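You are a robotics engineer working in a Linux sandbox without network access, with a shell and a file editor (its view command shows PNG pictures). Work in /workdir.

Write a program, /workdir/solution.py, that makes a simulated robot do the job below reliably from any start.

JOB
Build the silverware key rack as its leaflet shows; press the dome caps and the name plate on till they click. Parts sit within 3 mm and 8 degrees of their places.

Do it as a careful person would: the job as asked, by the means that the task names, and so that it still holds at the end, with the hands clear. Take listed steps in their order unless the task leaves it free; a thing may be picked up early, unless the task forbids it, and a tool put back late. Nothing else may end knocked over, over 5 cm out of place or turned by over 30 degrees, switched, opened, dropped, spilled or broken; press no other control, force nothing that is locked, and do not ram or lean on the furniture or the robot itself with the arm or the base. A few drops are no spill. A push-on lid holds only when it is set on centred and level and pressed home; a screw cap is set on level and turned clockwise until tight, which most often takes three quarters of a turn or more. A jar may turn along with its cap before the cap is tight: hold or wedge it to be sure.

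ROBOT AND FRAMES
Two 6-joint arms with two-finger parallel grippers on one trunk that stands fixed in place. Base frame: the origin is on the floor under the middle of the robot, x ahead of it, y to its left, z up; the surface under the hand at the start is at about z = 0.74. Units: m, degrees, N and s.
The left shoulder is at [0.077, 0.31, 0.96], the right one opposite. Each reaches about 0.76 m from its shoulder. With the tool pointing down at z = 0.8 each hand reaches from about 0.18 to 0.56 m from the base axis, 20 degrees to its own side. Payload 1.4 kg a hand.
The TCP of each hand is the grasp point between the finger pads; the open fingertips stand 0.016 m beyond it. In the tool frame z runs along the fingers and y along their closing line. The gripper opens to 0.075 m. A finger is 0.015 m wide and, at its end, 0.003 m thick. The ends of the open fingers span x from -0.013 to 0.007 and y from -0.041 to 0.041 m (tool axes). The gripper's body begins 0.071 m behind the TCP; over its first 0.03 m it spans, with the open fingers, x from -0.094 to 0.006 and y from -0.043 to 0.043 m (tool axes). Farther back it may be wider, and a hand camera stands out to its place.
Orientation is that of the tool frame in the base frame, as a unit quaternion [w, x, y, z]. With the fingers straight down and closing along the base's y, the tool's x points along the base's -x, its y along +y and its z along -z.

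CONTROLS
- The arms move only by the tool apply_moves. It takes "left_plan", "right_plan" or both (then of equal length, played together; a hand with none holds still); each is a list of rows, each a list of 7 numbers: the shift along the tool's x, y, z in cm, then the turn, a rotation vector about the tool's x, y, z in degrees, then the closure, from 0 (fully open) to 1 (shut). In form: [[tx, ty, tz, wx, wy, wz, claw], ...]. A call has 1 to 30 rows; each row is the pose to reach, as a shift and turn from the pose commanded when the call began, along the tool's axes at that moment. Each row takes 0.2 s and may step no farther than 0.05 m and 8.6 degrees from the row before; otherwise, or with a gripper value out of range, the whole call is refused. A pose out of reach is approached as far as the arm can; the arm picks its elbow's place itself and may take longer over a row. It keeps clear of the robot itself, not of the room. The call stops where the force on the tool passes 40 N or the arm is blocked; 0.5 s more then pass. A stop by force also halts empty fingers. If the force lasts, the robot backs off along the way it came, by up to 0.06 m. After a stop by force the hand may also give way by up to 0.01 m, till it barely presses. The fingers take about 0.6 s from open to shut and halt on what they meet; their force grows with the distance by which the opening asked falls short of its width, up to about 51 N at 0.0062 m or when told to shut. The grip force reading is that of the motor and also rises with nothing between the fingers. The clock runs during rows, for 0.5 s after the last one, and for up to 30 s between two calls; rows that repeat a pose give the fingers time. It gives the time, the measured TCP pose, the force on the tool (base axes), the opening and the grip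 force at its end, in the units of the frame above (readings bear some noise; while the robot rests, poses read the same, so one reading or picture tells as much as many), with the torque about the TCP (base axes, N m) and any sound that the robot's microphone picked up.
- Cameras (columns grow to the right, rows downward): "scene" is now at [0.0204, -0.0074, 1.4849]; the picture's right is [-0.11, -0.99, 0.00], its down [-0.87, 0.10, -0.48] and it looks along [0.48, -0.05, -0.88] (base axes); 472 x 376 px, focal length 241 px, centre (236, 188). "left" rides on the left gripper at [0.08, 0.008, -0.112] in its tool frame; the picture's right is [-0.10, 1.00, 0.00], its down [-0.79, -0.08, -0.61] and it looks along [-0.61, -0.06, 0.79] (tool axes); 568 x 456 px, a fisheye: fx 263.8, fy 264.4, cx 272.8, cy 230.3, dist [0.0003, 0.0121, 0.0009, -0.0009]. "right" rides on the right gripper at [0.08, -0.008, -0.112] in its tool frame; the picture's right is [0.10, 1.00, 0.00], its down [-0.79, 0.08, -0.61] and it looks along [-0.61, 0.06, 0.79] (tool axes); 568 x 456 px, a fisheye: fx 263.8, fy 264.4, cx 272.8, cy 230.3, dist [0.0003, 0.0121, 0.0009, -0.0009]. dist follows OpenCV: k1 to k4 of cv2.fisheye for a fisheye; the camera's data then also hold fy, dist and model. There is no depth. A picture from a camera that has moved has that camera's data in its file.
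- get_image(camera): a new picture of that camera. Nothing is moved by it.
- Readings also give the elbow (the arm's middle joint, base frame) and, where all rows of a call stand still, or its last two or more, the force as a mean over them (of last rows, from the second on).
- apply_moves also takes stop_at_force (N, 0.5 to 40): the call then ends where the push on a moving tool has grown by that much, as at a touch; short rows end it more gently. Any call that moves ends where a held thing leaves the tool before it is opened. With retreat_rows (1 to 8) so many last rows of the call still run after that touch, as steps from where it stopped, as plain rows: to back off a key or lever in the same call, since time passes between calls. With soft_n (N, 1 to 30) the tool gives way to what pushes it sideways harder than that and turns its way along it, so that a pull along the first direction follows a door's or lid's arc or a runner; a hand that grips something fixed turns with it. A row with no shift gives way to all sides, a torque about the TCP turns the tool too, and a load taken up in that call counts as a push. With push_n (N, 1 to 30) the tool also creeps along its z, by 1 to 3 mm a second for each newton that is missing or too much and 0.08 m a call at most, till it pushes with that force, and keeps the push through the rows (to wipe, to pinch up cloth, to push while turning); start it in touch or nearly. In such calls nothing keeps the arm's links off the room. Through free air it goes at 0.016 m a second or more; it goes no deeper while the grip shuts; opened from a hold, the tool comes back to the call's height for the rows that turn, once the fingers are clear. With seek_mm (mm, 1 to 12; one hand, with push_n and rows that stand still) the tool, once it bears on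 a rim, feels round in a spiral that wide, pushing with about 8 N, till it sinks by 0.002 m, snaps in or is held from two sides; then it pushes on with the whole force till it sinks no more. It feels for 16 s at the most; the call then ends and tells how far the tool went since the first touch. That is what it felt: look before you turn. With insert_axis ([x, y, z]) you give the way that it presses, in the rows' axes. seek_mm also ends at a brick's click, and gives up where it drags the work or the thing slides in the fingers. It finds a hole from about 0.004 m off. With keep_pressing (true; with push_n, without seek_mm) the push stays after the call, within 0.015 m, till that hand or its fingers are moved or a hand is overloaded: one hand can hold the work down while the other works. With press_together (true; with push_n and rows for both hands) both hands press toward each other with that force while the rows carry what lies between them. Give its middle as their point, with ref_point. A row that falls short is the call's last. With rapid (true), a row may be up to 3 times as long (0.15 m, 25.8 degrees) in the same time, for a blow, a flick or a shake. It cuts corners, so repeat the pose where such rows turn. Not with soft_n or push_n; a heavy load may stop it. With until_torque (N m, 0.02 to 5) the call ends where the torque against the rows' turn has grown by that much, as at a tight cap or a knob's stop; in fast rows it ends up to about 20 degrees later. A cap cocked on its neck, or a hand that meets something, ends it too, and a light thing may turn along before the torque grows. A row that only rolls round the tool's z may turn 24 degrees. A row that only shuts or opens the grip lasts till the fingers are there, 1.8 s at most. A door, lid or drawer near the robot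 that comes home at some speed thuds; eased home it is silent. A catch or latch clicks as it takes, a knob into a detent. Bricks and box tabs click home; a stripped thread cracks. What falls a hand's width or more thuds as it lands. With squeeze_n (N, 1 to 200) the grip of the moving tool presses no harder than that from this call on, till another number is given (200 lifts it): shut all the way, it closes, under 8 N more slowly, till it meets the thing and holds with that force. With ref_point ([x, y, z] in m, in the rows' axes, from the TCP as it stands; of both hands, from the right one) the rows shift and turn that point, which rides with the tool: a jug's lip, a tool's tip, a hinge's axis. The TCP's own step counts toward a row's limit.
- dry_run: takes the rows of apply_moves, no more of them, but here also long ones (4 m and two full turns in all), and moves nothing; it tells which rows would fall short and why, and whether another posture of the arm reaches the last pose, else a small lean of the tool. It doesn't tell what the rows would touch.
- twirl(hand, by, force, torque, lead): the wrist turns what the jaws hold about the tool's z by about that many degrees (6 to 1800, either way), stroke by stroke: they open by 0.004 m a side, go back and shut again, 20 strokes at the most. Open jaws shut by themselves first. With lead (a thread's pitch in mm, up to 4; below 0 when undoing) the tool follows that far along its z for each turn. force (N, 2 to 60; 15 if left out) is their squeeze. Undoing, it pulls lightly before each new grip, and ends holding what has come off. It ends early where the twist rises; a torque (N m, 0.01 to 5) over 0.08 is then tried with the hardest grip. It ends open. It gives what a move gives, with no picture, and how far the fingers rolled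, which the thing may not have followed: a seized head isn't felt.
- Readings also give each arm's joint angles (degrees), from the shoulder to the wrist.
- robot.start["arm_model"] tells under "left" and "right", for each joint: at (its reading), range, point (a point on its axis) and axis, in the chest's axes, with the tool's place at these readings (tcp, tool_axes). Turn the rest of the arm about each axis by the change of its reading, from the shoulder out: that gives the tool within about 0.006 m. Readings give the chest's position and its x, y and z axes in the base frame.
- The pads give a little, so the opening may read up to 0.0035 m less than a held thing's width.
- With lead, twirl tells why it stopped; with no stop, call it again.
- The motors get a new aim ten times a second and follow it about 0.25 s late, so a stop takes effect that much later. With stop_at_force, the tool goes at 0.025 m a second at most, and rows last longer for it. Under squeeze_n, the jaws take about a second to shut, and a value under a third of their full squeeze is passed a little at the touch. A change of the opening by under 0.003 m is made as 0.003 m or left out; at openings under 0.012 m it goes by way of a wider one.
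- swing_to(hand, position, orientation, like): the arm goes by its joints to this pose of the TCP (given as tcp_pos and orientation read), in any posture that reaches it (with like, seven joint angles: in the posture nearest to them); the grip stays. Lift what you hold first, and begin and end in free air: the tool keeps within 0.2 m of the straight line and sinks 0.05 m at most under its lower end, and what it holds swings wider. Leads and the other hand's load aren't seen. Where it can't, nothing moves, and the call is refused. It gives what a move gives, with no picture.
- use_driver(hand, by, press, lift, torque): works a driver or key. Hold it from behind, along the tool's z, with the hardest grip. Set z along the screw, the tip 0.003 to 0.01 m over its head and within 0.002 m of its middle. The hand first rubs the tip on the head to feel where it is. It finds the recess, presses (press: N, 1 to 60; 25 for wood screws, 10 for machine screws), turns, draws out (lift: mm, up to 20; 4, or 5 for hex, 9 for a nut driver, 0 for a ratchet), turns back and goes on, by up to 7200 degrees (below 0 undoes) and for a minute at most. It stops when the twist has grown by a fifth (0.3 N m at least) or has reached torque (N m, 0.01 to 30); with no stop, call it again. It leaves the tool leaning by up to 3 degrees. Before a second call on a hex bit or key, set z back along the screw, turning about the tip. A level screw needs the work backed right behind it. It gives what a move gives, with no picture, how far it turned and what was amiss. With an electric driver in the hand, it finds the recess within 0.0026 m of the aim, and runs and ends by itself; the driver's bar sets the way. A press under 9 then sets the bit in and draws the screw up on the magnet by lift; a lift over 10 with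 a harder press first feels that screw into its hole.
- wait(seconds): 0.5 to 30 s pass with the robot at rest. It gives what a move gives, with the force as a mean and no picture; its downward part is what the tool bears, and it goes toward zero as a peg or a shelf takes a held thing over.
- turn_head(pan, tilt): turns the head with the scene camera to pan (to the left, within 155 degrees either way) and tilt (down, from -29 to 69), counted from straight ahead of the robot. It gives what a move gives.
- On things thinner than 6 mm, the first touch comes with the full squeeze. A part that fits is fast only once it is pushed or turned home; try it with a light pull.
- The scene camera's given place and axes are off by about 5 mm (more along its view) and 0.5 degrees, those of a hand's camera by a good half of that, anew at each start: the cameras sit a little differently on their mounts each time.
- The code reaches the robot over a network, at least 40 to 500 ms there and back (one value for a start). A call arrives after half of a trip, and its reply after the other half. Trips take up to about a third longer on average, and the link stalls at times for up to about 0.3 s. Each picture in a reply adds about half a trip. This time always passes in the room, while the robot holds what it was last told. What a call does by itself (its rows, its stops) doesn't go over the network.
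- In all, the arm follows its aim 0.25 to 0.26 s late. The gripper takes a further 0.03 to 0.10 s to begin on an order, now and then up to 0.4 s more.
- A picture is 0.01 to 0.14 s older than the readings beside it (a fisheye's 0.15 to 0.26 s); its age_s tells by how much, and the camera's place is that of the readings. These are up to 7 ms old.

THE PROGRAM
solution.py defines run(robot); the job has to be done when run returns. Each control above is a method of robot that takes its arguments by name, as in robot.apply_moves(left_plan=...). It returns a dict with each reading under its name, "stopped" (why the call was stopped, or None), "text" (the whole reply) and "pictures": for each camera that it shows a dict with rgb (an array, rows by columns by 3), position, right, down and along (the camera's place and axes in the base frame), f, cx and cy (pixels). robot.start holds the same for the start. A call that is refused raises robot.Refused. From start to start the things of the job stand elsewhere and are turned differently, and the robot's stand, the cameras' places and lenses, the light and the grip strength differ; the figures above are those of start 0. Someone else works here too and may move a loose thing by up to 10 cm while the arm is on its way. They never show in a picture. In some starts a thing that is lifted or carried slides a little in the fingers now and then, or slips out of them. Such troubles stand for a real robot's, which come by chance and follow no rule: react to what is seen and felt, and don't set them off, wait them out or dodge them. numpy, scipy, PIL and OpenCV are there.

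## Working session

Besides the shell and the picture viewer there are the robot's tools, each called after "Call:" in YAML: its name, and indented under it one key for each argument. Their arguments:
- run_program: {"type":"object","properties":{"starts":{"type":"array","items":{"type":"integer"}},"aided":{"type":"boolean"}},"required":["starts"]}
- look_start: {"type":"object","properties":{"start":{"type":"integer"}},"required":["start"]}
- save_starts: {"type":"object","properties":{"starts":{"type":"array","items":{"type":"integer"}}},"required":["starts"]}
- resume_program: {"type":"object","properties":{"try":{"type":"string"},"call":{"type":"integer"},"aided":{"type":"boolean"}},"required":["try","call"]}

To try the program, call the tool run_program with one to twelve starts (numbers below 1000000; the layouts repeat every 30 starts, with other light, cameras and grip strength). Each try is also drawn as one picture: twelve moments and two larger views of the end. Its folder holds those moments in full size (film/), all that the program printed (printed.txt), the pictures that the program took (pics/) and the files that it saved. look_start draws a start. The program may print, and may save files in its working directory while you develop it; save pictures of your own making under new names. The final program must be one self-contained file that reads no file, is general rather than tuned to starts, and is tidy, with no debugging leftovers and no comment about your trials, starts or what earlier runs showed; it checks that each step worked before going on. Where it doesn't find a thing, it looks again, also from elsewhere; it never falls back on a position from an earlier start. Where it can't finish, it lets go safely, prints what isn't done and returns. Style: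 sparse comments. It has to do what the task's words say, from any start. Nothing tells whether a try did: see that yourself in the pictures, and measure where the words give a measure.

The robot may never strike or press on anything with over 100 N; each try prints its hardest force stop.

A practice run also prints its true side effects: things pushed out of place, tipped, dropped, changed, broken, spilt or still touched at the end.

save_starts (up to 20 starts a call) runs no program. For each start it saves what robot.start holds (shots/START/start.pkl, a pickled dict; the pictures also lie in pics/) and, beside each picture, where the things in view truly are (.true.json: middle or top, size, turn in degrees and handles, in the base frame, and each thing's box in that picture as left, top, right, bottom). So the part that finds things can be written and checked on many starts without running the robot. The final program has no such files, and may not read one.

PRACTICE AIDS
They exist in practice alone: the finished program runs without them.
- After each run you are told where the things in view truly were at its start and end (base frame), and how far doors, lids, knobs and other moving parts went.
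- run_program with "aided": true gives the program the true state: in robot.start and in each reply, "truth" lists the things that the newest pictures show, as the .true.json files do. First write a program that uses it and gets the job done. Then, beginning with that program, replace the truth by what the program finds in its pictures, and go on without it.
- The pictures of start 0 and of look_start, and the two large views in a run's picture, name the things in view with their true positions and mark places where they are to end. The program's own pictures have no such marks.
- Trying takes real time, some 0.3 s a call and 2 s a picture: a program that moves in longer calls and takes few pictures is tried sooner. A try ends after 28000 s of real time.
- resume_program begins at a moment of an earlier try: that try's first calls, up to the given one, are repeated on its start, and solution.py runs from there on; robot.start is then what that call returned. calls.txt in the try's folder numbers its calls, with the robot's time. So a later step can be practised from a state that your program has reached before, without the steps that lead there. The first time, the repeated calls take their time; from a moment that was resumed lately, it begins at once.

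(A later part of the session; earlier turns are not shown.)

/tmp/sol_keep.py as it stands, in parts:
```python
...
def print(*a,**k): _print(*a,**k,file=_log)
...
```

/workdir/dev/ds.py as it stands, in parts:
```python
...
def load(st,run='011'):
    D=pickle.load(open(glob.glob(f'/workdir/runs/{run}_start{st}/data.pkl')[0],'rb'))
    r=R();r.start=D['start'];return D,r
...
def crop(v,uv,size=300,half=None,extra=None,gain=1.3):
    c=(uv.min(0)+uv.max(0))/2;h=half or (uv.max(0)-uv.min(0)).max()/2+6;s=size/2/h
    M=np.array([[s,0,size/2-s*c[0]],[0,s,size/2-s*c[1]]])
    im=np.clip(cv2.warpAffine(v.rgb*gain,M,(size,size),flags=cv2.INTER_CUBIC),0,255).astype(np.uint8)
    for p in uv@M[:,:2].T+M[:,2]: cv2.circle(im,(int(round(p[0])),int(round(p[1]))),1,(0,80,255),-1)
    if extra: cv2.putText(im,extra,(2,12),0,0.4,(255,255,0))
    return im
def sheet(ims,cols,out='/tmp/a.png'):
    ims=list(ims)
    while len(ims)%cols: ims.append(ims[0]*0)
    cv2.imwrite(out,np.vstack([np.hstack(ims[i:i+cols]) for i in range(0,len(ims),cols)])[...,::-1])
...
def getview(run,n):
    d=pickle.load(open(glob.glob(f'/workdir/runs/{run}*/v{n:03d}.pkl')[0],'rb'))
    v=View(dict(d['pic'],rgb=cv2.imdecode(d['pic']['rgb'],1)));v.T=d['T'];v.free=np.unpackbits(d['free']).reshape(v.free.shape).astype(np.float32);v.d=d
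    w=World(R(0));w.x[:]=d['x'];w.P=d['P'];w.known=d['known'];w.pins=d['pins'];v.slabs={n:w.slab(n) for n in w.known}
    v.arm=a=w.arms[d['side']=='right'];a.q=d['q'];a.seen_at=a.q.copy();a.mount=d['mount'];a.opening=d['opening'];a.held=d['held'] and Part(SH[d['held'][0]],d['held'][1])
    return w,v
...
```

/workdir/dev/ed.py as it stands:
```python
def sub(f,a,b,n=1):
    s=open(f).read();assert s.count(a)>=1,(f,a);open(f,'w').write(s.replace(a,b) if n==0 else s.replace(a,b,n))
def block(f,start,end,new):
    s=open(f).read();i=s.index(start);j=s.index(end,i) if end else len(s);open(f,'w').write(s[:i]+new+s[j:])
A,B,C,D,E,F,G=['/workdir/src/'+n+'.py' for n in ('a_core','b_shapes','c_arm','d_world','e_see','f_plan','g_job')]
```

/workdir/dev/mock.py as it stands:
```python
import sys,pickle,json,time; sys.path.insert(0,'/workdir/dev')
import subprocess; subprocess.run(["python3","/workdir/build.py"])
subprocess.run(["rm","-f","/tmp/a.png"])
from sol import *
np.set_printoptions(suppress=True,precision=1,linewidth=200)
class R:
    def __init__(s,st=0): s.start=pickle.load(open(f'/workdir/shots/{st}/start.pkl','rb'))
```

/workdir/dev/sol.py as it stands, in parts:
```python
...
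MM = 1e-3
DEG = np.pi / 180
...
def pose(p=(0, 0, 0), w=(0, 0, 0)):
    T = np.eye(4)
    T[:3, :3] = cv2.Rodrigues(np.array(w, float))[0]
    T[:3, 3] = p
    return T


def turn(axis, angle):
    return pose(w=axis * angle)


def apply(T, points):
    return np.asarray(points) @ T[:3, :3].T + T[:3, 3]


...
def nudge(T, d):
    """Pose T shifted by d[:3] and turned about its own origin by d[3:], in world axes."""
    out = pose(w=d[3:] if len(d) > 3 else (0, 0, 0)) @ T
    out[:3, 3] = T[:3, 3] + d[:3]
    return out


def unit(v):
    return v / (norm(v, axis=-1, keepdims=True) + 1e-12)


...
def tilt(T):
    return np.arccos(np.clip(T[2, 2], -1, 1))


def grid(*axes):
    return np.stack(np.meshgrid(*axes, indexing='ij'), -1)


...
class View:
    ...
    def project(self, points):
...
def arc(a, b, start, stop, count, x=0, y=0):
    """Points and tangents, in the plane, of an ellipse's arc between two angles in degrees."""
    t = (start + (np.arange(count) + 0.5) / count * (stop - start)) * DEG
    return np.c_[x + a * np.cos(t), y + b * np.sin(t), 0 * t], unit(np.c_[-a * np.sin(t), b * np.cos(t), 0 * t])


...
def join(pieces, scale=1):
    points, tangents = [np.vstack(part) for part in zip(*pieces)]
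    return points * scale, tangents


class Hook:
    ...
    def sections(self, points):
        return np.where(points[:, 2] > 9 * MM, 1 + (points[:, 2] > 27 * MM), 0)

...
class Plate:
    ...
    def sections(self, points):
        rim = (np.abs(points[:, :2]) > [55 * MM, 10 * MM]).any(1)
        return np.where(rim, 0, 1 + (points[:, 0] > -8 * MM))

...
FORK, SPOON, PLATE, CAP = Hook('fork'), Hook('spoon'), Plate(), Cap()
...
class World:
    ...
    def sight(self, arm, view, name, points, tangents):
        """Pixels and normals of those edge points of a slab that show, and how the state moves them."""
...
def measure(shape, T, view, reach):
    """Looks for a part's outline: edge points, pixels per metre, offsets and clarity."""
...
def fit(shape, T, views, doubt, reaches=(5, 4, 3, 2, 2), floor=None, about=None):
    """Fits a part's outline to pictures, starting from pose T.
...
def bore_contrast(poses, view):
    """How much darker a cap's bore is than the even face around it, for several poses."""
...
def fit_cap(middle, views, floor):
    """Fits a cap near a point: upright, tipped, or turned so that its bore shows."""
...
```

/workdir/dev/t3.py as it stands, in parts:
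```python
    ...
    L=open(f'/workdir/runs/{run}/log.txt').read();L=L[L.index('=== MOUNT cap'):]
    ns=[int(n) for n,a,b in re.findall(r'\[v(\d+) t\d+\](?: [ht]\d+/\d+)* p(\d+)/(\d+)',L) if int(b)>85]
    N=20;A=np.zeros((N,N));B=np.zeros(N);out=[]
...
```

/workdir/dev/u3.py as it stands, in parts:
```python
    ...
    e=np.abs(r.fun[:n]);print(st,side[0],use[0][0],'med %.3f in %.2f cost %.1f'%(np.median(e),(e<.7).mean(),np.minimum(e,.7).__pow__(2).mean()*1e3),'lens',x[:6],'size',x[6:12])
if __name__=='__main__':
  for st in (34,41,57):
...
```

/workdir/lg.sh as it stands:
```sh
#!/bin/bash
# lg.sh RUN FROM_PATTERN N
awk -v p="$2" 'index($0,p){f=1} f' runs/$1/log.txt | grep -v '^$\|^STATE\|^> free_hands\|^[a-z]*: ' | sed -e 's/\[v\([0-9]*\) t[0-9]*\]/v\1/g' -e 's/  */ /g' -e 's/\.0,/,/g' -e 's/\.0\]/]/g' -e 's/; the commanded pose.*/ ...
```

View /tmp/a.png

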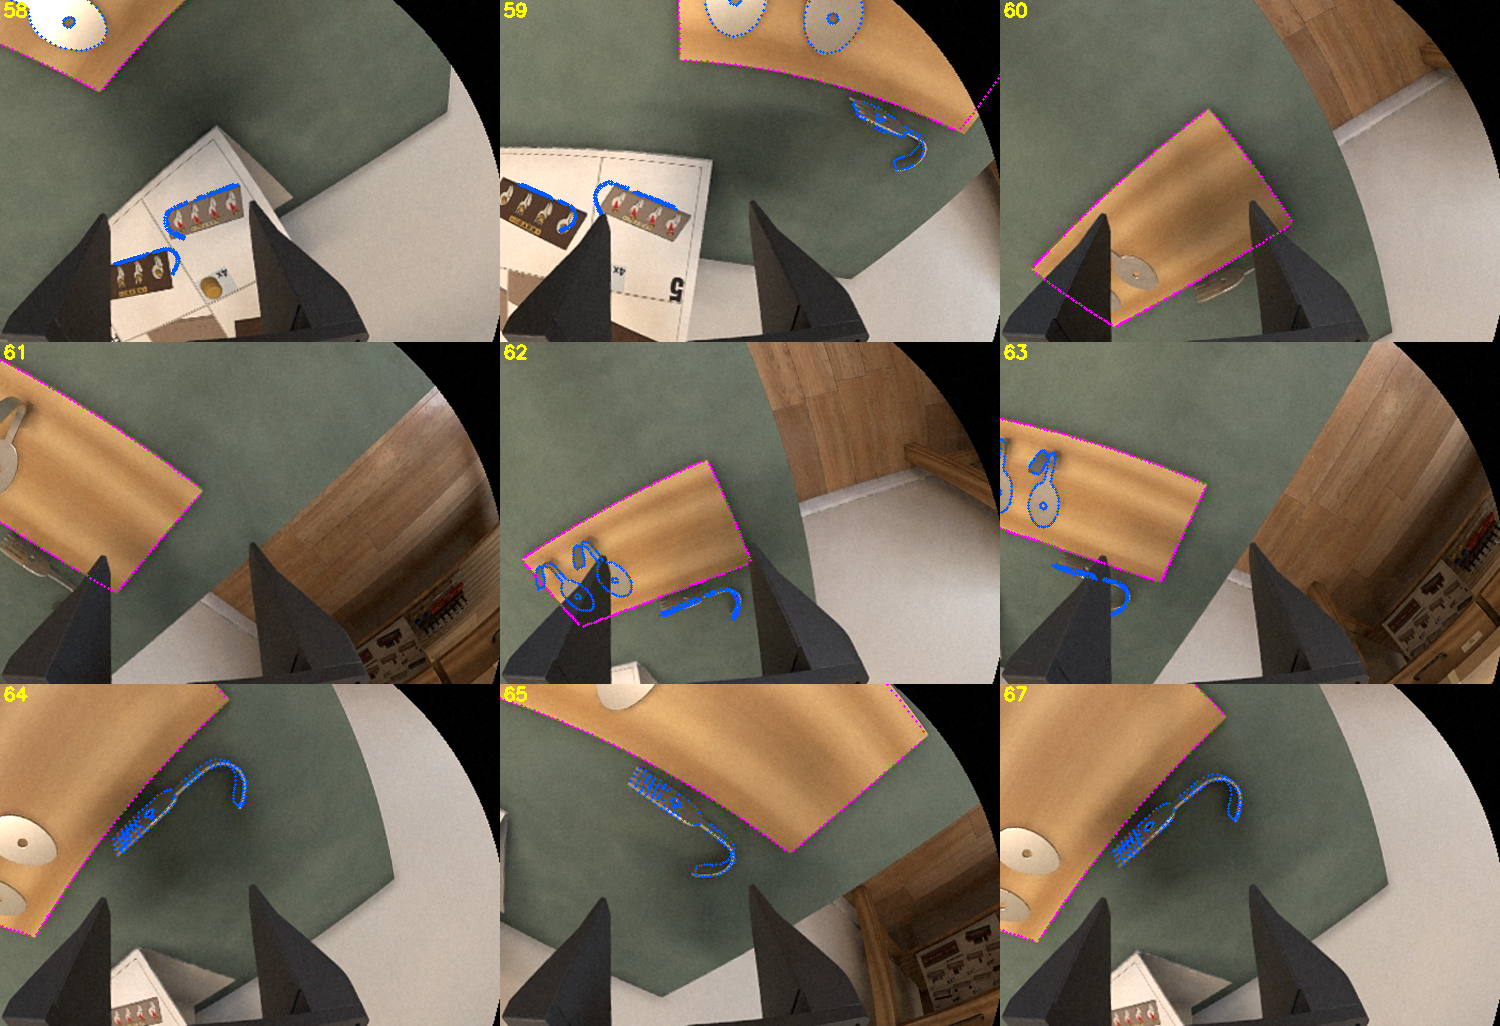

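```bash
cd /workdir; ./lg.sh 029_start87 "=== MOUNT cap" 120 200
```

```text
=== MOUNT cap [105. -6. 2.3]
v113 v114 p27/28 detect [('cap', [438, -411, 750], 0, 0.6), ('cap', [517, -431, 745], 172, 0.56)]
> pick right
v115 settle [-1.7 -0.5 1.8] v116 settle [-1.2 0. 4.3] v117 o16.2 held pad [-0. 0.8 15.5] up [0.1 0.5] m 0.49
> thread right
v118 p141/147 o16.2 held pad [ 0.3 0.3 15.9] up [0.1 0.5] m 0.56 on plank [103. -4.4 9.3] [ 0.9 -1. 104.2]
settle [ 0.8 4.3 -5.4] v119 p135/142 o16.2 held pad [-0.2 0.4 15.5] up [0.2 0.5] m 0.50 on plank [105.1 -6.1 3.7] [ -1. -0.7 105.3]
settle [ 0.4 -0.6 -1. ] v120 p134/142 o16.2 held pad [ 0.3 0.1 15.8] up [0.2 0.5] m 0.60 on plank [104.2 -6.6 9.9] [ 0.2 -0.3 105.1]
v121 p132/144 o16.2 held pad [ 0. 0.1 15.7] up [0.2 0.5] m 0.56 on plank [105.9 -6.5 6.7] [ -0.2 0.5 105.2]
v122 p133/145 o16.2 held pad [ 0. -0. 15.7] up [0.2 0.5] m 0.56 on plank [104.8 -5.8 5.8] [ -0.3 0.4 105.1]
v123 p137/142 o16.2 held pad [-0.2 -0. 15.5] up [0.3 0.5] m 0.59 on plank [105.2 -5.9 3.1] [ -0.2 0.4 105.1]
 TRUE dome cap [0.271, 0.12, 0.761] -23.0 2 [0.754, 0.769] rel [104.9 -5.7 11. ] -115
> push right
 TEXT heard: snap
 clicked True
> let_go right
 TRUE dome cap [0.272, 0.12, 0.76] -23.0 0 [0.753, 0.767] rel [104.8 -6.7 10. ] -115
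=== MOUNT cap [35. -6. 2.3]
v124 v125 p74/82 detect [('cap', [420, -249, 745], 176, 0.65)]
> pick right
v126 p32/35 settle [-0.2 -0.7 -1.4] v127 p16/19 settle [-0.7 -0.3 -0.5] v128 p41/42 o16.2 held pad [0. 0.5 5.5] up [-35.6 0.1] m 0.49
> set_down right
v129 o16.2 settle [-1. 1.4 -1.9] > let_go right
v130 p17/17 v131 p62/62 detect [('cap', [328, -293, 750], 0, 0.64)]
> pick right
v132 p65/65 settle [-1.5 0.3 0.1] v133 p50/50 settle [-0.2 -0.4 0.1] v134 p60/60 o13.8 held pad [-0.6 -0.9 10.9] up [ 0.1 -0.2] m 0.23
> thread right
v135 p160/160 o13.8 held pad [ 0.5 -0.6 11.6] up [ 0.1 -0.2] m 0.07 on plank [32.7 -4.1 19.7] [ 0.1 0.2 -74.3]
settle [0.7 1.6 1.5] v136 p148/148 o13.8 held pad [ 0.3 -0.5 11.5] up [ 0.1 -0.2] m 0.11 on plank [41.9 -3.6 4.9] [ 0.2 -0.2 -75. ]
settle [-0.1 1.2 0.2] v137 p152/152 o13.8 held pad [2.5 0. 8.5] up [ 0.1 -0.2] m 0.38 on plank [35.2 -6.3 11.5] [ 0.2 0.1 -75. ]
v138 p152/152 o13.8 held pad [ 1.7 -0.4 7.9] up [ 0.1 -0.2] m 0.26 on plank [34.6 -6.3 8.8] [ -0.2 0.3 -75. ]
v139 p151/151 o13.8 held pad [-0.7 -0.7 6.3] up [ 0.1 -0.2] m 0.11 on plank [35.8 -8.4 10.4] [ -0.1 -0. -74.9]
settle [-0.6 -0.1 0.3] v140 p154/154 o13.8 held pad [-1.2 -0.9 5.9] up [ 0.1 -0.2] m 0.16 on plank [35.5 -5.6 12.4] [ 0. 0. -75.]
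v141 p151/152 o13.8 held pad [-0.5 -0.6 6.4] up [ 0.1 -0.2] m 0.31 on plank [34.5 -4.6 10.2] [ 0.1 -0.2 -74.8]
v142 p152/152 o13.8 held pad [-0.3 -0.4 6.5] up [ 0.1 -0.2] m 0.37 on plank [34.4 -4.5 10.1] [ 0.3 0.2 -74.7]
settle [ 0. 1.2 -1.3] v143 p149/151 o13.8 held pad [-0.4 -0.4 6.5] up [ 0.1 -0.2] m 0.18 on plank [41.4 -4.6 10.1] [ 0.2 0. -74.8]
settle [-0.1 -0.5 -1.1] v144 p154/154 o13.8 held pad [-1.5 -0.6 8.8] up [ 0.1 -0.2] m 0.34 on plank [34.7 -5. 10.1] [ -0.1 0.2 -75. ]
v145 p153/154 o13.8 held pad [-1.4 -0.6 8.9] up [ 0.1 -0.2] m 0.38 on plank [34.9 -5.5 7.7] [ 0.3 0.5 -74.9]
v146 p152/152 o13.8 held pad [-1.7 -0.6 8.6] up [ 0.1 -0.2] m 0.32 on plank [35.3 -6.1 7.9] [ 0.3 0.3 -74.9]
settle [ 0.6 -1.1 0.4] v147 p155/155 o13.8 held pad [-1.6 -0.6 8.7] up [ 0.1 -0.2] m 0.11 on plank [34.2 -6.7 12.1] [ -0.1 -0.1 -75. ]
v148 p154/157 o13.8 held pad [-1.2 -0.7 9. ] up [ 0.1 -0.2] m 0.34 on plank [33.9 -5.8 7.6] [ -0.1 0.2 -74.8]
v149 p152/152 o13.8 held pad [-1.3 -0.8 8.9] up [ 0.1 -0.2] m 0.40 on plank [34.8 -5.9 7.6] [ -0.4 -0.1 -75. ]
 TROUBLE the cap does not go onto its pins
 TRUE dome cap [0.271, 0.048, 0.77] -156.0 89 [0.758, 0.782] rel [32.9 -3.2 20. ] 112
 TRUE dome cap [0.272, 0.12, 0.76] -23.0 0 [0.753, 0.767] rel [104.8 -6.7 10. ] -115
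> set_down right
v150 p64/69 o13.8 settle [-1.4 0.2 -0.4] > let_go right
v151 p142/142 
=== MOUNT cap [35. -6. 2.3]
v152 p16/16 v153 p63/63 detect [('cap', [325, -298, 749], 0, 0.69)]
> pick right
v154 p61/61 settle [ 0.2 -0.2 1.2] v155 p48/49 settle [-0.4 -0.4 -0.3] v156 p58/58 o13.8 held pad [-0.5 -1.1 10.9] up [ 0.1 -0.1] m 0.45
> thread right
v157 p158/159 o13.8 held pad [ 0.1 -1.6 11.3] up [ 0.1 -0.1] m 0.18 on plank [33.4 -7.6 18.7] [ -0.1 0.3 -74.6]
settle [ 0.5 -1.2 -1.5] v158 p150/153 o13.8 held pad [-0.3 -2. 11. ] up [ 0.1 -0.1] m 0.29 on plank [39.1 -4.2 5. ] [ 0.4 0.6 -75. ]
settle [-1. -0.6 -0.3] v159 p151/151 o13.8 held pad [ 1.7 -1.8 8. ] up [ 0.1 -0.1] m 0.35 on plank [35. -4.6 11. ] [ 0.1 0.1 -75.1]
v160 p151/151 o13.8 held pad [ 1.6 -2.2 7.9] up [ 0.1 -0.1] m 0.26 on plank [35.7 -5. 7.8] [ 0.1 0. -74.8]
v161 p151/151 o13.8 held pad [ 1.6 -2.5 7.8] up [ 0.2 -0.1] m 0.25 on plank [36.2 -5.1 7.9] [ 0.2 -0.1 -75. ]
settle [-0.3 0.5 1.5] v162 p153/153 o13.8 held pad [ 1.9 -2.2 8.1] up [ 0.2 -0.1] m 0.32 on plank [35.3 -5.4 13. ] [ 0.1 -0.1 -74.8]
v163 p152/153 o13.8 held pad [ 1.9 -2. 8.1] up [ 0.2 -0.1] m 0.31 on plank [34.5 -4.8 7.5] [ 0.3 0.5 -75. ]
v164 p152/152 o13.8 held pad [ 1.8 -2. 8. ] up [ 0.2 -0.1] m 0.32 on plank [34.6 -5.1 7.6] [ 0.4 0.6 -75.1]
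settle [1.3 0.5 0.2] v165 p146/153 o13.8 held pad [ 2.5 -1.3 8.6] up [ 0.2 -0.1] m 0.16 on plank [40.3 -6.2 7.5] [ 0.1 -0.3 -75. ]
settle [-0.1 -0.3 -1.4] v166 p148/148 o13.8 held pad [ 1. -1.7 6.8] up [ 0.2 -0.1] m 0.25 on plank [36.7 -6.3 10.9] [ -0. -0. -74.9]
v167 p150/151 o13.8 held pad [ 1.1 -2.3 6.8] up [ 0.2 -0.1] m 0.27 on plank [36.6 -5.6 8.7] [ 0.3 -0.1 -75. ]
v168 p150/150 o13.8 held pad [ 1.5 -3. 7. ] up [ 0.2 -0.1] m 0.24 on plank [37. -5.1 8.5] [ 0.3 -0. -75. ]
settle [-1. -1.1 0.4] v169 p155/155 o13.8 held pad [ 2. -2.6 7.4] up [ 0.2 -0.1] m 0.30 on plank [33.7 -4.8 11.8] [ -0. 0.3 -75.1]
v170 p152/152 o13.8 held pad [ 2.5 -2.1 7.8] up [ 0.2 -0.1] m 0.29 on plank [32.9 -4.3 7.6] [ 0.4 0.4 -75. ]
v171 p150/150 o13.8 held pad [ 1.6 -2.6 7.2] up [ 0.2 -0.1] m 0.31 on plank [35.2 -6.8 8.2] [ -0.1 0.4 -75.1]
 TROUBLE the cap does not go onto its pins
 TRUE dome cap [0.274, 0.047, 0.769] -157.0 90 [0.757, 0.781] rel [31.8 -6.1 19. ] 111
 TRUE dome cap [0.272, 0.12, 0.76] -23.0 0 [0.753, 0.767] rel [104.8 -6.7 10. ] -115
> set_down right
v172 p57/64 o13.8 settle [-0.9 -0.7 0.3] > let_go right
v173 p141/141 
=== MOUNT cap [35. -6. 2.3]
v174 p15/16 v175 p62/62 detect [('cap', [327, -305, 748], 90, 0.67)]
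> pick right
v176 settle [ 0.7 -2.1 0. ] v177 settle [-0.5 -1.4 2. ] v178 o16.5 held pad [2.8 2.3 8.4] up [44.5 -0.1] m 0.35
> set_down right
v179 p76/76 o16.5 settle [-2.7 2.4 -3. ] > let_go right
v180 p20/20 v181 p63/63 detect [('cap', [328, -300, 749], 0, 0.78)]
> pick right
v182 p53/54 settle [ 0.6 1.2 -2.3] v183 p43/44 settle [-0.4 0.7 -0.2] v184 p50/51 o16.2 held pad [-0.1 -0. 11.1] up [-0.1 -0.2] m 0.47
> thread right
v185 p104/104 o16.2 held pad [ 0. 0.2 11.2] up [-0.1 -0.1] m 0.31 on plank [35. -5.8 20. ] [ 0.2 0.3 -30.6]
settle [ 1.1 1. -0.5] v186 p100/100 o16.2 held pad [-0.3 0.1 11. ] up [-0.1 -0.1] m 0.34 on plank [39.9 -2.5 6.2] [ 0.3 -0.4 -30. ]
settle [0.4 0.1 1.4] v187 p97/97 o16.2 held pad [1. 0. 9.3] up [-0.1 -0.1] m 0.43 on plank [35.6 -5.7 12.8] [ 0.2 -0. -30. ]
v188 p98/98 o16.2 held pad [0.8 0. 9.1] up [-0.1 -0.1] m 0.54 on plank [33.9 -4.5 7.9] [ 0.3 0.5 -29.9]
v189 p99/99 o16.2 held pad [0.8 0.1 9.1] up [-0.1 -0.1] m 0.52 on plank [35.8 -6. 7.6] [ -0. -0.1 -30. ]
settle [-0.2 -0. 0.3] v190 p100/100 o16.2 held pad [0.8 0.4 9.2] up [-0. -0.1] m 0.39 on plank [35.5 -6.3 12.1] [ -0. -0.1 -29.9]
v191 p95/95 o16.2 held pad [0.8 0.3 9.2] up [-0. -0.1] m 0.47 on plank [34.8 -6.5 4.8] [ -0. 0. -30.1]
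v192 p97/98 o16.2 held pad [0.8 0. 9.2] up [-0. -0.1] m 0.50 on plank [34.9 -6.3 4.2] [ -0.1 0.1 -30. ]
 TRUE dome cap [0.274, 0.05, 0.762] -146.0 1 [0.754, 0.769] rel [34.8 -6.2 12. ] 122
 TRUE dome cap [0.272, 0.12, 0.76] -23.0 0 [0.753, 0.767] rel [104.8 -6.7 10. ] -115
> push right
 TEXT heard: snap
 clicked True
> let_go right
 TRUE dome cap [0.274, 0.05, 0.76] -146.0 0 [0.753, 0.767] rel [34.8 -6.2 10. ] 122
 TRUE dome cap [0.272, 0.12, 0.76] -23.0 0 [0.753, 0.767] rel [104.8 -6.7 10. ] -115
=== MOUNT cap [-35. -6. 2.3]
v193 v194 detect [('cap', [519, -430, 745], 174, 0.76), ('cap', [590, -405, 749], 0, 0.66)]
> pick right
v195 settle [-1.6 -0.8 1.8] v196 settle [ 0.1 -0.7 2. ] v197 o17.0 held pad [-0.5 0.8 3.1] up [-31.6 0.3] m 0.50
> set_down right
v198 o17.0 settle [-1. 2.1 -1.5] > let_go right
v199 p15/15 v200 p63/63 detect [('cap', [331, -288, 750], 0, 0.67)]
> pick right
v201 p58/58 settle [ 1.3 0.1 -2. ] v202 p48/49 settle [ 0.8 -0.6 -0.5] v203 p58/58 o13.8 held pad [ 0.6 -1.6 10.3] up [-0.2 -0. ] m 0.31
> thread right
v204 p127/127 o13.8 held pad [ 0.6 -1.9 10.3] up [-0.2 -0. ] m 0.30 on plank [-32.3 -2.9 17.4] [ 0.4 0.5 -45.2]
settle [-0.3 -0.1 -0.8] v205 p120/121 o13.8 held pad [-0.4 -2.1 9.6] up [-0.2 -0. ] m 0.24 on plank [-30.4 -3.2 7.1] [ 0.2 -0.3 -44.9]
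settle [-1.1 0.2 -1. ] v206 p118/118 o13.8 held pad [ 1.3 -2. 9.3] up [-0.2 -0. ] m 0.26 on plank [-34.9 -3.3 9.8] [ 0.1 0.1 -44.9]
v207 p119/121 o13.8 held pad [ 1.1 -2. 9.2] up [-0.2 -0. ] m 0.36 on plank [-34.6 -6.5 6.7] [ 0.1 -0.1 -45. ]
v208 p118/118 o13.8 held pad [ 0.9 -2.1 9.1] up [-0.2 -0. ] m 0.35 on plank [-34.3 -6.7 6.9] [ 0.2 0. -45. ]
settle [0.4 1. 0.1] v209 p120/120 o13.8 held pad [ 1.5 -1.9 9.5] up [-0.2 -0. ] m 0.32 on plank [-34.3 -6.2 11.5] [ 0.2 -0.2 -44.9]
v210 p116/116 o13.8 held pad [ 0.3 -1.8 8.7] up [-0.2 -0. ] m 0.34 on plank [-34.8 -6.3 7.2] [ -0.1 0.2 -44.9]
v211 p118/118 o13.8 held pad [ 0.4 -1.9 8.8] up [-0.2 -0. ] m 0.38 on plank [-34.8 -6.2 7.2] [ -0.2 -0.3 -45. ]
settle [ 0.4 -0.3 -1.1] v212 p120/120 o13.8 held pad [ 0.5 -1.8 8.8] up [-0.2 -0. ] m 0.23 on plank [-30.3 -2.6 7.7] [ -0.1 -0.4 -44.9]
settle [ 0.5 -0.3 -0.1] v213 p118/119 o13.8 held pad [ 1.2 -1.8 8.8] up [-0.2 -0. ] m 0.38 on plank [-35.1 -5.3 10.9] [ -0. 0. -44.8]
```

```bash
cd /workdir/dev; cat > w4.py <<'E'
from ds import *
ims=[]
for n in (130,131,133,134,152,153,174,175,199,200,202,203,180,181,183,184):
    w,v=getview('029_start87',n)
    f=glob.glob(f'/workdir/runs/029_start87/m{n:03d}.pkl');M=pickle.load(open(f[0],'rb')) if f else []
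    t=min([t for t in v.d['truth'] if 'cap' in t['name']],key=lambda t:norm(np.array(t['centre'][:2])-[.33,-.3]))
    if M: uv=v.project(M[0][0]);last=M[0][0]
    else: uv=v.project(last)
    ims.append(crop(v,uv,370,24,f"{n} tilt {t.get('tilt')} yaw {t['yaw']}",1.6))
sheet(ims,4)
E
python3 w4.py; grep -ho " o1[0-9]\.[0-9]" ../runs/02[5-9]*/log.txt | sort | uniq -c | tr '\n' ' '
```

```text
     19  o12.2     147  o12.4     131  o12.5     111  o12.6      33  o12.7      16  o12.8      19  o13.6      51  o13.8       2  o13.9       9  o16.0      10  o16.1      27  o16.2      61  o16.3      49  o16.4      55  o16.5      50  o16.6      84  o16.7      60  o16.8      22  o16.9       2  o17.0 
```

View /tmp/a.png

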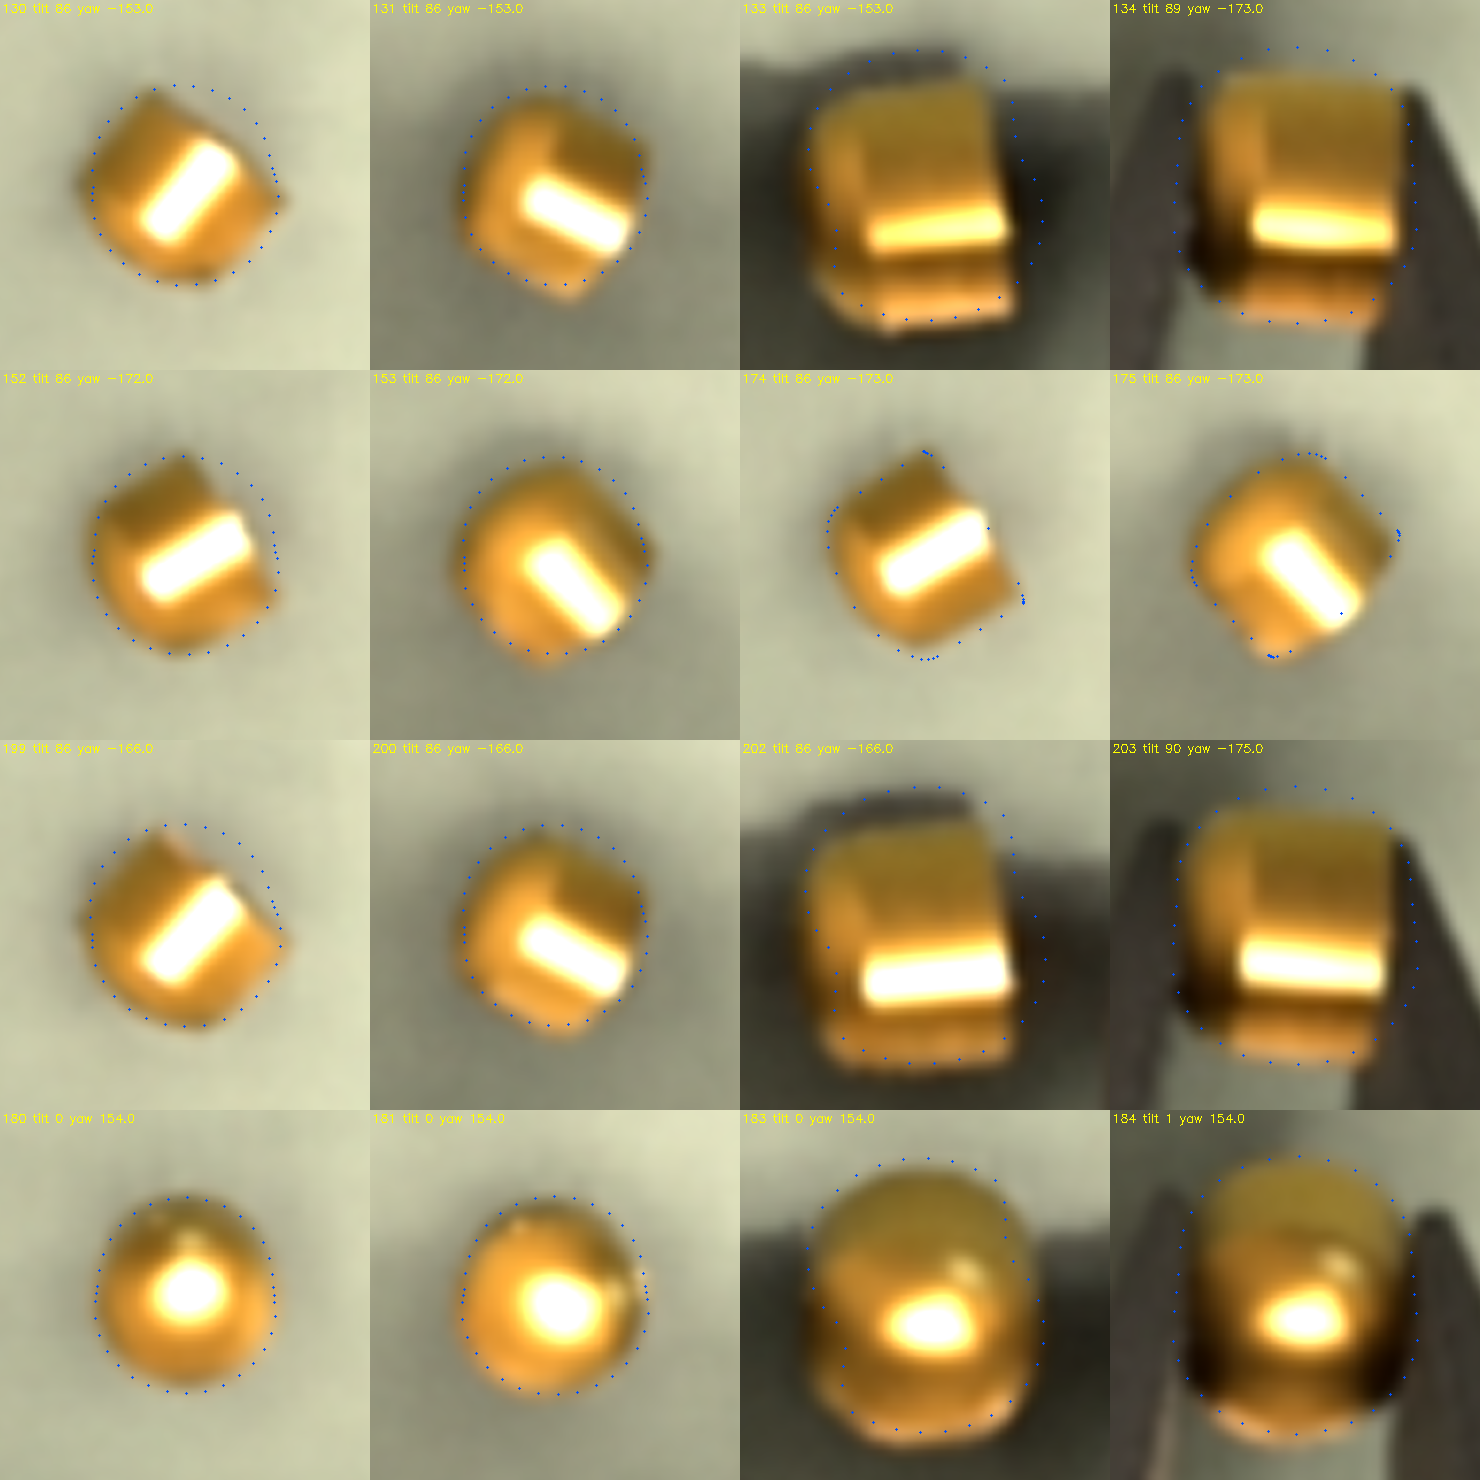

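```bash
cd /workdir/dev; nproc; cat > capset.py <<'E'
from ds import *
import re,ast,os
from multiprocessing import Pool
def cases():
    out=[]
    for f in sorted(glob.glob('/workdir/runs/0[2-9]*/log.txt')):
        run=f.split('/')[-2]
        if int(run[:3])<25: continue
        for l in open(f):
            if "detect [('cap'" in l:
                ns=[int(x) for x in re.findall(r'\[v(\d+) ',l)][-2:]
                if len(ns)==2 and os.path.exists(f'/workdir/runs/{run}/v{ns[0]:03d}.pkl'): out.append((run,ns,ast.literal_eval(l[l.index('detect')+7:])))
    return out
def one(c):
    run,ns,F=c;V=[getview(run,n) for n in ns];w=V[1][0];V=[v for _,v in V];R=[]
    T=[t for v in V for t in v.d['truth'] if 'cap' in t['name']]
    for _,p,tl,sc in F:
        p=np.array(p)*MM
        if not T: continue
        t=min(T,key=lambda t:norm(t['centre'][:2]-p[:2]))
        if norm(t['centre'][:2]-p[:2])>.04: continue
        r=fit_cap(p,V,w.support)
        R.append((run,ns,p,round(norm(V[0].eye-p),2),t.get('tilt',0) or 0,tl,round(tilt(r.T)/DEG),round(r.score,2)))
    return R
if __name__=='__main__':
    cv2.setNumThreads(1)
    with Pool(4) as P: R=[r for x in P.map(one,cases()) for r in x]
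    pickle.dump(R,open('/tmp/capR.pkl','wb'))
    bad=[r for r in R if abs(r[4]-r[6])>20]
    print(len(R),'bad',len(bad),'bad close',sum(r[3]<.235 for r in bad),'old bad',sum(abs(r[4]-r[5])>20 for r in R),'scores',np.percentile([r[7] for r in R],[0,2,10,50]).round(2).tolist())
    print('tilted',sum(r[4]>10 for r in R))
    for r in bad: print(r[0],r[1],(r[2]*1e3).round(),*r[3:])
E
time python3 capset.py
```

```text
2
208 bad 15 bad close 10 old bad 16 scores [0.0, 0.54, 0.6, 0.74]
tilted 54
027_start48 [5, 6] [ 583. -319.  752.] 0.29 0 31 32 0.56
027_start49 [176, 177] [ 482. -484.  752.] 0.34 0 31 31 0.61
027_start57 [5, 6] [ 419. -242.  746.] 0.25 180 156 156 0.7
027_start57 [149, 150] [ 520. -431.  751.] 0.18 180 0 0 0.79
029_start70 [5, 6] [ 582. -429.  749.] 0.3 34 0 0 0.49
029_start70 [116, 117] [ 576. -445.  750.] 0.23 33 0 0 0.61
029_start70 [161, 162] [ 326. -293.  752.] 0.2 86 19 19 0.68
029_start78 [112, 113] [ 577. -316.  753.] 0.24 0 32 33 0.55
029_start78 [135, 136] [ 577. -163.  750.] 0.2 27 0 0 0.67
029_start82 [148, 149] [ 321. -281.  749.] 0.2 86 0 0 0.71
029_start82 [170, 171] [ 328. -303.  751.] 0.2 86 16 16 0.71
029_start82 [176, 177] [ 322. -300.  752.] 0.2 86 22 23 0.73
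029_start87 [130, 131] [ 328. -293.  750.] 0.2 86 0 0 0.64
029_start87 [152, 153] [ 325. -298.  749.] 0.2 86 0 0 0.69
029_start87 [199, 200] [ 331. -288.  750.] 0.2 86 0 0 0.67
real	0m23.186s
user	0m43.641s
sys	0m1.709s
```

```bash
cd /workdir/dev; cat > e1.py <<'E'
from ed import *
block(B,'''        t = np.r_[np.arange(5, 180, 12)''','''    def sections(self, points):
        return np.where(norm(points, axis=1) < 4''','''        t = np.linspace(1, 361, 91) * DEG
        normal = np.outer(np.cos(t), across) + np.outer(np.sin(t), np.cross(sight, across))
        axes = np.array([self.RADIUS, self.RADIUS, self.DOME])
        dome = unit(normal * axes) * axes + self.SKIRT * Z
        corners = np.where(normal[:, 2:] > 0, dome, unit(normal * [1, 1, 0]) * self.RADIUS)
        sides = np.diff(corners, axis=0)
        lengths = norm(np.cross(sides, sight), axis=1)
        ends = np.cumsum(lengths)
        spaced = (np.arange(36) + 0.5) / 36 * ends[-1]
        k = np.searchsorted(ends, spaced)
        points = corners[k + 1] - sides[k] * ((ends[k] - spaced) / lengths[k])[:, None]
        bore = [arc(self.BORE, self.BORE, 360, 0, 12)] * bool(sight[2] < -0.25)
        return join([(points, unit(sides[k]))] + bore)

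''')
E
python3 e1.py; grep -n "< 4 \* MM, 3" ../src/*.py; time python3 capset.py
```

```text
../src/b_shapes.py:227:        return np.where(norm(points, axis=1) < 4 * MM, 3, np.arange(len(points)) // 5 % 3)
208 bad 17 bad close 12 old bad 16 scores [0.0, 0.54, 0.6, 0.74]
tilted 54
027_start48 [5, 6] [ 583. -319.  752.] 0.29 0 31 34 0.58
027_start49 [176, 177] [ 482. -484.  752.] 0.34 0 31 33 0.65
027_start57 [5, 6] [ 419. -242.  746.] 0.25 180 156 157 0.7
027_start57 [149, 150] [ 520. -431.  751.] 0.18 180 0 0 0.78
029_start70 [116, 117] [ 576. -445.  750.] 0.23 33 0 0 0.6
029_start70 [167, 168] [ 327. -301.  749.] 0.21 88 89 0 0.64
029_start78 [5, 6] [ 580. -163.  752.] 0.28 30 29 0 0.5
029_start78 [112, 113] [ 577. -316.  753.] 0.24 0 32 35 0.56
029_start78 [135, 136] [ 577. -163.  750.] 0.2 27 0 0 0.69
029_start82 [148, 149] [ 321. -281.  749.] 0.2 86 0 0 0.71
029_start82 [170, 171] [ 328. -303.  751.] 0.2 86 16 0 0.66
029_start82 [176, 177] [ 322. -300.  752.] 0.2 86 22 23 0.74
029_start87 [124, 125] [ 420. -249.  745.] 0.21 180 176 0 0.71
029_start87 [152, 153] [ 325. -298.  749.] 0.2 86 0 0 0.69
029_start87 [174, 175] [ 327. -305.  748.] 0.21 86 90 0 0.63
029_start87 [199, 200] [ 331. -288.  750.] 0.2 86 0 0 0.67
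029_start87 [231, 232] [ 325. -306.  748.] 0.21 86 91 0 0.64
real	0m23.719s
user	0m44.544s
sys	0m1.716s
```

```bash
cd /workdir/dev; cat > e2.py <<'E'
from ed import *
sub(B,"np.where(norm(points, axis=1) < 4 * MM, 3, np.arange(len(points)) // 5 % 3)","np.where(np.abs(norm(points, axis=1) - self.BORE) < 1e-7, 3, np.arange(len(points)) // 6 % 3)")
E
python3 e2.py; cat > capset2.py <<'E'
from capset import *
import sol
def cands(middle, views, floor):
    def lying(yaw, angle):
        return pose(middle, Z * yaw * DEG) @ turn(X, angle * DEG) @ pose(-CAP.PIVOT)
    found = [fit(CAP, lying(0, 0), views, (8 * MM, 0.01), (6, 4, 3, 2), floor)]
    middle = apply(found[0].T, CAP.PIVOT)
    starts = [lying(yaw, angle) for angle in (30, 90) for yaw in range(0, 360, 45)]
    turned = [lying(yaw, angle) for angle in (90, 150) for yaw in range(0, 360, 30)] + [lying(0, 180)]
    for view in views:
        facing = [T for T in turned if unit(middle - view.eye) @ T[:3, 2] > 0.3]
        poses = np.array([nudge(T, d) for T in facing for d in grid(*[np.arange(-4, 5) * MM] * 2, [0]).reshape(-1, 3)])
        contrast = bore_contrast(poses, view).reshape(len(facing), -1)
        starts += [poses[i * 81 + row.argmax()] for i, row in enumerate(contrast) if row.max() > 0.1]
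    found += [fit(CAP, T, views, (3 * MM, 0.12), (3, 3, 2), floor) for T in starts]
    found += [fit(CAP, lying(0, 180), views, (3 * MM, 0.02), (3, 3, 2), floor)]
    bores = np.array([bore_contrast(np.array([part.T for part in found]), view) for view in views])
    return [(p.T,p.match,b,[measure(CAP,p.T,v,3)[2:] for v in views],np.ptp(floor(p.middle+arc(10*MM,10*MM,0,360,12)[0],0))) for p,b in zip(found,bores.T)]
def one(c):
    run,ns,F=c;V=[getview(run,n) for n in ns];w=V[1][0];V=[v for _,v in V];R=[]
    T=[t for v in V for t in v.d['truth'] if 'cap' in t['name']]
    for _,p,tl,sc in F:
        p=np.array(p)*MM
        if not T: continue
        t=min(T,key=lambda t:norm(t['centre'][:2]-p[:2]))
        if norm(t['centre'][:2]-p[:2])>.04 or sc<.43: continue
        R.append((run,ns,p,round(norm(V[0].eye-p),2),t.get('tilt',0) or 0,cands(p,V,w.support)))
    return R
if __name__=='__main__':
    cv2.setNumThreads(1)
    with Pool(2) as P: R=[r for x in P.map(one,cases()) for r in x]
    pickle.dump(R,open('/tmp/capC.pkl','wb'))
E
python3 capset2.py; cat > capev.py <<'E'
from ds import *
R=pickle.load(open('/tmp/capC.pkl','rb'))
def snug(M,s,med):
    o=[(off-(np.median(off[c>0]) if med and (c>0).any() else 0),c) for off,c in M]
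    off,c=[np.concatenate(x) for x in zip(*o)]
    return (c/(1+(off/s)**2)).sum()/(len(c)+5)
def ev(wm,ws,s,med,bonus,wb=1,show=False):
    bad=[]
    for run,ns,p,d,tl,C in R:
        sc=[wm*m+ws*snug(M,s,med)-bonus*(i>0)+wb*np.clip(b,-.2,.2).sum()/max((b!=0).sum(),1) for i,(T,m,b,M,e) in enumerate(C)]
        k=np.argmax(sc);t=tilt(C[k][0])/DEG
        if abs(t-tl)>20:
            good=[i for i in range(len(C)) if abs(tilt(C[i][0])/DEG-tl)<20];g=max(good,key=lambda i:sc[i]) if good else k
            bad.append((run,ns,p*1e3,d,tl,round(t),'sc %.2f good %.2f'%(sc[k],sc[g]),'m %.2f %.2f'%(C[k][1],C[g][1]),C[k][2].round(2).tolist(),C[g][2].round(2).tolist(),C[k][4]))
    print(wm,ws,s,med,bonus,wb,'bad',len(bad),'close',sum(b[3]<.235 for b in bad),'gross',sum(abs(b[4]-b[5])>45 for b in bad))
    if show:
        for b in bad: print('   ',*b)
if __name__=='__main__':
    ev(1,0,1,0,.05)
    for wm,ws in ((0,1),(.5,1),(1,1)):
        for s in (.4,.8):
            for med in (0,1):
                for bonus in (.03,.08): ev(wm,ws,s,med,bonus)
E
python3 capev.py
```

```text
1 0 1 0 0.05 1 bad 17 close 13 gross 11
0 1 0.4 0 0.03 1 bad 40 close 14 gross 18
0 1 0.4 0 0.08 1 bad 31 close 9 gross 16
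0 1 0.4 1 0.03 1 bad 15 close 6 gross 7
0 1 0.4 1 0.08 1 bad 12 close 6 gross 7
0 1 0.8 0 0.03 1 bad 36 close 10 gross 20
0 1 0.8 0 0.08 1 bad 32 close 8 gross 22
0 1 0.8 1 0.03 1 bad 12 close 6 gross 6
0 1 0.8 1 0.08 1 bad 17 close 7 gross 11
0.5 1 0.4 0 0.03 1 bad 32 close 8 gross 8
0.5 1 0.4 0 0.08 1 bad 27 close 6 gross 9
0.5 1 0.4 1 0.03 1 bad 13 close 6 gross 3
0.5 1 0.4 1 0.08 1 bad 10 close 6 gross 4
0.5 1 0.8 0 0.03 1 bad 30 close 7 gross 9
0.5 1 0.8 0 0.08 1 bad 25 close 6 gross 13
0.5 1 0.8 1 0.03 1 bad 10 close 4 gross 3
0.5 1 0.8 1 0.08 1 bad 12 close 5 gross 7
1 1 0.4 0 0.03 1 bad 28 close 6 gross 6
1 1 0.4 0 0.08 1 bad 24 close 6 gross 6
1 1 0.4 1 0.03 1 bad 10 close 4 gross 2
1 1 0.4 1 0.08 1 bad 9 close 4 gross 3
1 1 0.8 0 0.03 1 bad 27 close 7 gross 4
1 1 0.8 0 0.08 1 bad 23 close 6 gross 6
1 1 0.8 1 0.03 1 bad 13 close 5 gross 4
1 1 0.8 1 0.08 1 bad 10 close 5 gross 4
```

```bash
cd /workdir/dev; cat > w5.py <<'E'
from capev import *
ev(1,1,.4,1,.06,1,True)
ev(1,1,.5,1,.06,1.5,True)
# median offset of the right fit
for lo,hi in ((0,10),(70,110),(160,181)):
    o=[]
    for run,ns,p,d,tl,C in R:
        if lo<=tl<hi:
            g=[c for c in C if abs(tilt(c[0])/DEG-tl)<15]
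            if g: c=max(g,key=lambda c:snug(c[3],.5,1));o.append([np.median(np.concatenate([off[k>0] for off,k in c[3]])),snug(c[3],.5,1),c[1],d])
    print(lo,len(o),np.percentile(o,[5,50,95],axis=0).round(2).T.tolist())
E
python3 w5.py
```

```text
1 1 0.4 1 0.06 1 bad 8 close 4 gross 2
    027_start49 [176, 177] [ 482. -484.  752.] 0.34 0 33 sc 1.19 good 1.16 m 0.68 0.60 [-0.0, -0.0] [-0.0, -0.0] 0.0
    027_start57 [5, 6] [ 419. -242.  746.] 0.25 180 157 sc 1.48 good 1.21 m 0.76 0.62 [-0.0, 0.51] [-0.0, 0.58] 0.0
    027_start57 [138, 139] [ 520. -431.  745.] 0.23 180 20 sc 1.00 good 0.98 m 0.66 0.73 [-0.0, -0.0] [0.0, 0.0] 0.0
    029_start66 [5, 6] [ 458. -355.  749.] 0.28 0 34 sc 1.07 good 1.01 m 0.67 0.63 [-0.0, -0.0] [-0.0, -0.0] 0.0
    029_start78 [112, 113] [ 577. -316.  753.] 0.24 0 35 sc 0.99 good 0.80 m 0.60 0.48 [-0.0, -0.0] [-0.0, -0.0] 0.0
    029_start78 [135, 136] [ 577. -163.  750.] 0.2 27 0 sc 1.13 good 1.08 m 0.70 0.71 [-0.0, -0.0] [-0.0, -0.0] 0.0
    029_start87 [113, 114] [ 438. -411.  750.] 0.2 0 25 sc 0.98 good 0.91 m 0.67 0.63 [-0.0, -0.0] [-0.0, -0.0] 0.0
    029_start87 [124, 125] [ 420. -249.  745.] 0.21 180 32 sc 1.07 good 0.99 m 0.73 0.67 [-0.0, 0.0] [-0.04, 0.25] 0.0
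1 1 0.5 1 0.06 1.5 bad 9 close 4 gross 3
    027_start49 [176, 177] [ 482. -484.  752.] 0.34 0 33 sc 1.26 good 1.21 m 0.68 0.60 [-0.0, -0.0] [-0.0, -0.0] 0.0
    027_start57 [5, 6] [ 419. -242.  746.] 0.25 180 157 sc 1.61 good 1.33 m 0.76 0.62 [-0.0, 0.51] [-0.0, 0.58] 0.0
    027_start57 [138, 139] [ 520. -431.  745.] 0.23 180 20 sc 1.06 good 1.04 m 0.66 0.73 [-0.0, -0.0] [0.0, 0.0] 0.0
    029_start66 [5, 6] [ 458. -355.  749.] 0.28 0 34 sc 1.13 good 1.08 m 0.67 0.63 [-0.0, -0.0] [-0.0, -0.0] 0.0
    029_start78 [112, 113] [ 577. -316.  753.] 0.24 0 35 sc 1.05 good 0.86 m 0.60 0.48 [-0.0, -0.0] [-0.0, -0.0] 0.0
    029_start78 [135, 136] [ 577. -163.  750.] 0.2 27 0 sc 1.19 good 1.15 m 0.70 0.71 [-0.0, -0.0] [-0.0, -0.0] 0.0
    029_start87 [113, 114] [ 438. -411.  750.] 0.2 0 25 sc 1.03 good 0.96 m 0.67 0.63 [-0.0, -0.0] [-0.0, -0.0] 0.0
    029_start87 [113, 114] [ 517. -431.  745.] 0.24 180 0 sc 0.96 good 0.94 m 0.56 0.62 [-0.0, -0.0] [0.0, -0.0] 0.0
    029_start87 [124, 125] [ 420. -249.  745.] 0.21 180 32 sc 1.11 good 1.06 m 0.73 0.67 [-0.0, 0.0] [-0.04, 0.25] 0.0
0 154 [[nan, nan, nan], [0.57, 0.69, 0.79], [0.6, 0.78, 0.84], [0.2, 0.21, 0.29]]
70 13 [[-0.45, -0.28, -0.04], [0.55, 0.61, 0.68], [0.69, 0.72, 0.73], [0.2, 0.2, 0.21]]
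160 30 [[-0.43, -0.06, 0.1], [0.36, 0.5, 0.59], [0.64, 0.78, 0.83], [0.2, 0.21, 0.31]]
numpy/_core/fromnumeric.py:3860: RuntimeWarning: Mean of empty slice.
  return _methods._mean(a, axis=axis, dtype=dtype,
numpy/_core/_methods.py:144: RuntimeWarning: invalid value encountered in scalar divide
  ret = ret.dtype.type(ret / rcount)
```

```bash
cd /workdir/dev; sed -i 's/arc(10\*MM,10\*MM,0,360,12)/arc(13*MM,13*MM,0,360,12)/' capset2.py; python3 capset2.py; sed -i 's/-bonus\*(i>0)+/-bonus*(i>0)-.2*(e==0 and 8<tilt(T)\/DEG<70)+/' capev.py; cat > w5.py <<'E'
from capev import *
import warnings;warnings.simplefilter('ignore')
for b in (0,.02,.04,.06):
  for s in (.4,.6):
    for wb in (1,1.5): ev(1,1,s,1,b,wb)
ev(1,1,.4,1,.02,1.5,True)
ims=[]
for run,ns,p in (('027_start57',(138,139),(520,-431,745)),('029_start87',(124,125),(420,-249,745)),('029_start78',(135,136),(577,-163,750)),('029_start78',(112,113),(577,-316,753))):
    for n in ns:
        w,v=getview(run,n);ims.append(crop(v,v.project(np.array([p])*MM),370,24,f'{run} {n}',1.3))
sheet(ims,4)
E
python3 w5.py
```

```text
1 1 0.4 1 0 1 bad 9 close 0 gross 0
1 1 0.4 1 0 1.5 bad 9 close 0 gross 0
1 1 0.6 1 0 1 bad 11 close 0 gross 0
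1 1 0.6 1 0 1.5 bad 11 close 0 gross 0
1 1 0.4 1 0.02 1 bad 7 close 1 gross 0
1 1 0.4 1 0.02 1.5 bad 7 close 1 gross 0
1 1 0.6 1 0.02 1 bad 8 close 0 gross 0
1 1 0.6 1 0.02 1.5 bad 8 close 0 gross 0
1 1 0.4 1 0.04 1 bad 7 close 1 gross 0
1 1 0.4 1 0.04 1.5 bad 7 close 1 gross 0
1 1 0.6 1 0.04 1 bad 7 close 1 gross 1
1 1 0.6 1 0.04 1.5 bad 7 close 1 gross 1
1 1 0.4 1 0.06 1 bad 5 close 1 gross 0
1 1 0.4 1 0.06 1.5 bad 5 close 1 gross 0
1 1 0.6 1 0.06 1 bad 6 close 1 gross 1
1 1 0.6 1 0.06 1.5 bad 6 close 1 gross 1
1 1 0.4 1 0.02 1.5 bad 7 close 1 gross 0
    025_start7 [5, 6] [ 497. -366.  749.] 0.27 0 26 sc 1.18 good 1.15 m 0.68 0.68 [-0.0, -0.0] [-0.0, -0.0] 0.008000000000000007
    027_start49 [176, 177] [ 482. -484.  752.] 0.34 0 33 sc 1.23 good 1.16 m 0.68 0.60 [-0.0, -0.0] [-0.0, -0.0] 0.008000000000000007
    027_start49 [176, 177] [ 572. -443.  749.] 0.35 0 31 sc 1.16 good 1.13 m 0.59 0.59 [-0.0, -0.0] [-0.0, -0.0] 0.008000000000000007
    027_start57 [5, 6] [ 419. -242.  746.] 0.25 180 157 sc 1.62 good 1.35 m 0.76 0.62 [-0.0, 0.51] [-0.0, 0.58] 0.0
    029_start66 [5, 6] [ 458. -355.  749.] 0.28 0 34 sc 1.11 good 1.01 m 0.67 0.63 [-0.0, -0.0] [-0.0, -0.0] 0.008000000000000007
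    029_start78 [112, 113] [ 577. -316.  753.] 0.24 0 35 sc 1.03 good 0.80 m 0.60 0.48 [-0.0, -0.0] [-0.0, -0.0] 0.008000000000000007
    029_start78 [135, 136] [ 577. -163.  750.] 0.2 27 0 sc 1.13 good 1.12 m 0.70 0.71 [-0.0, -0.0] [-0.0, -0.0] 0.008000000000000007
```

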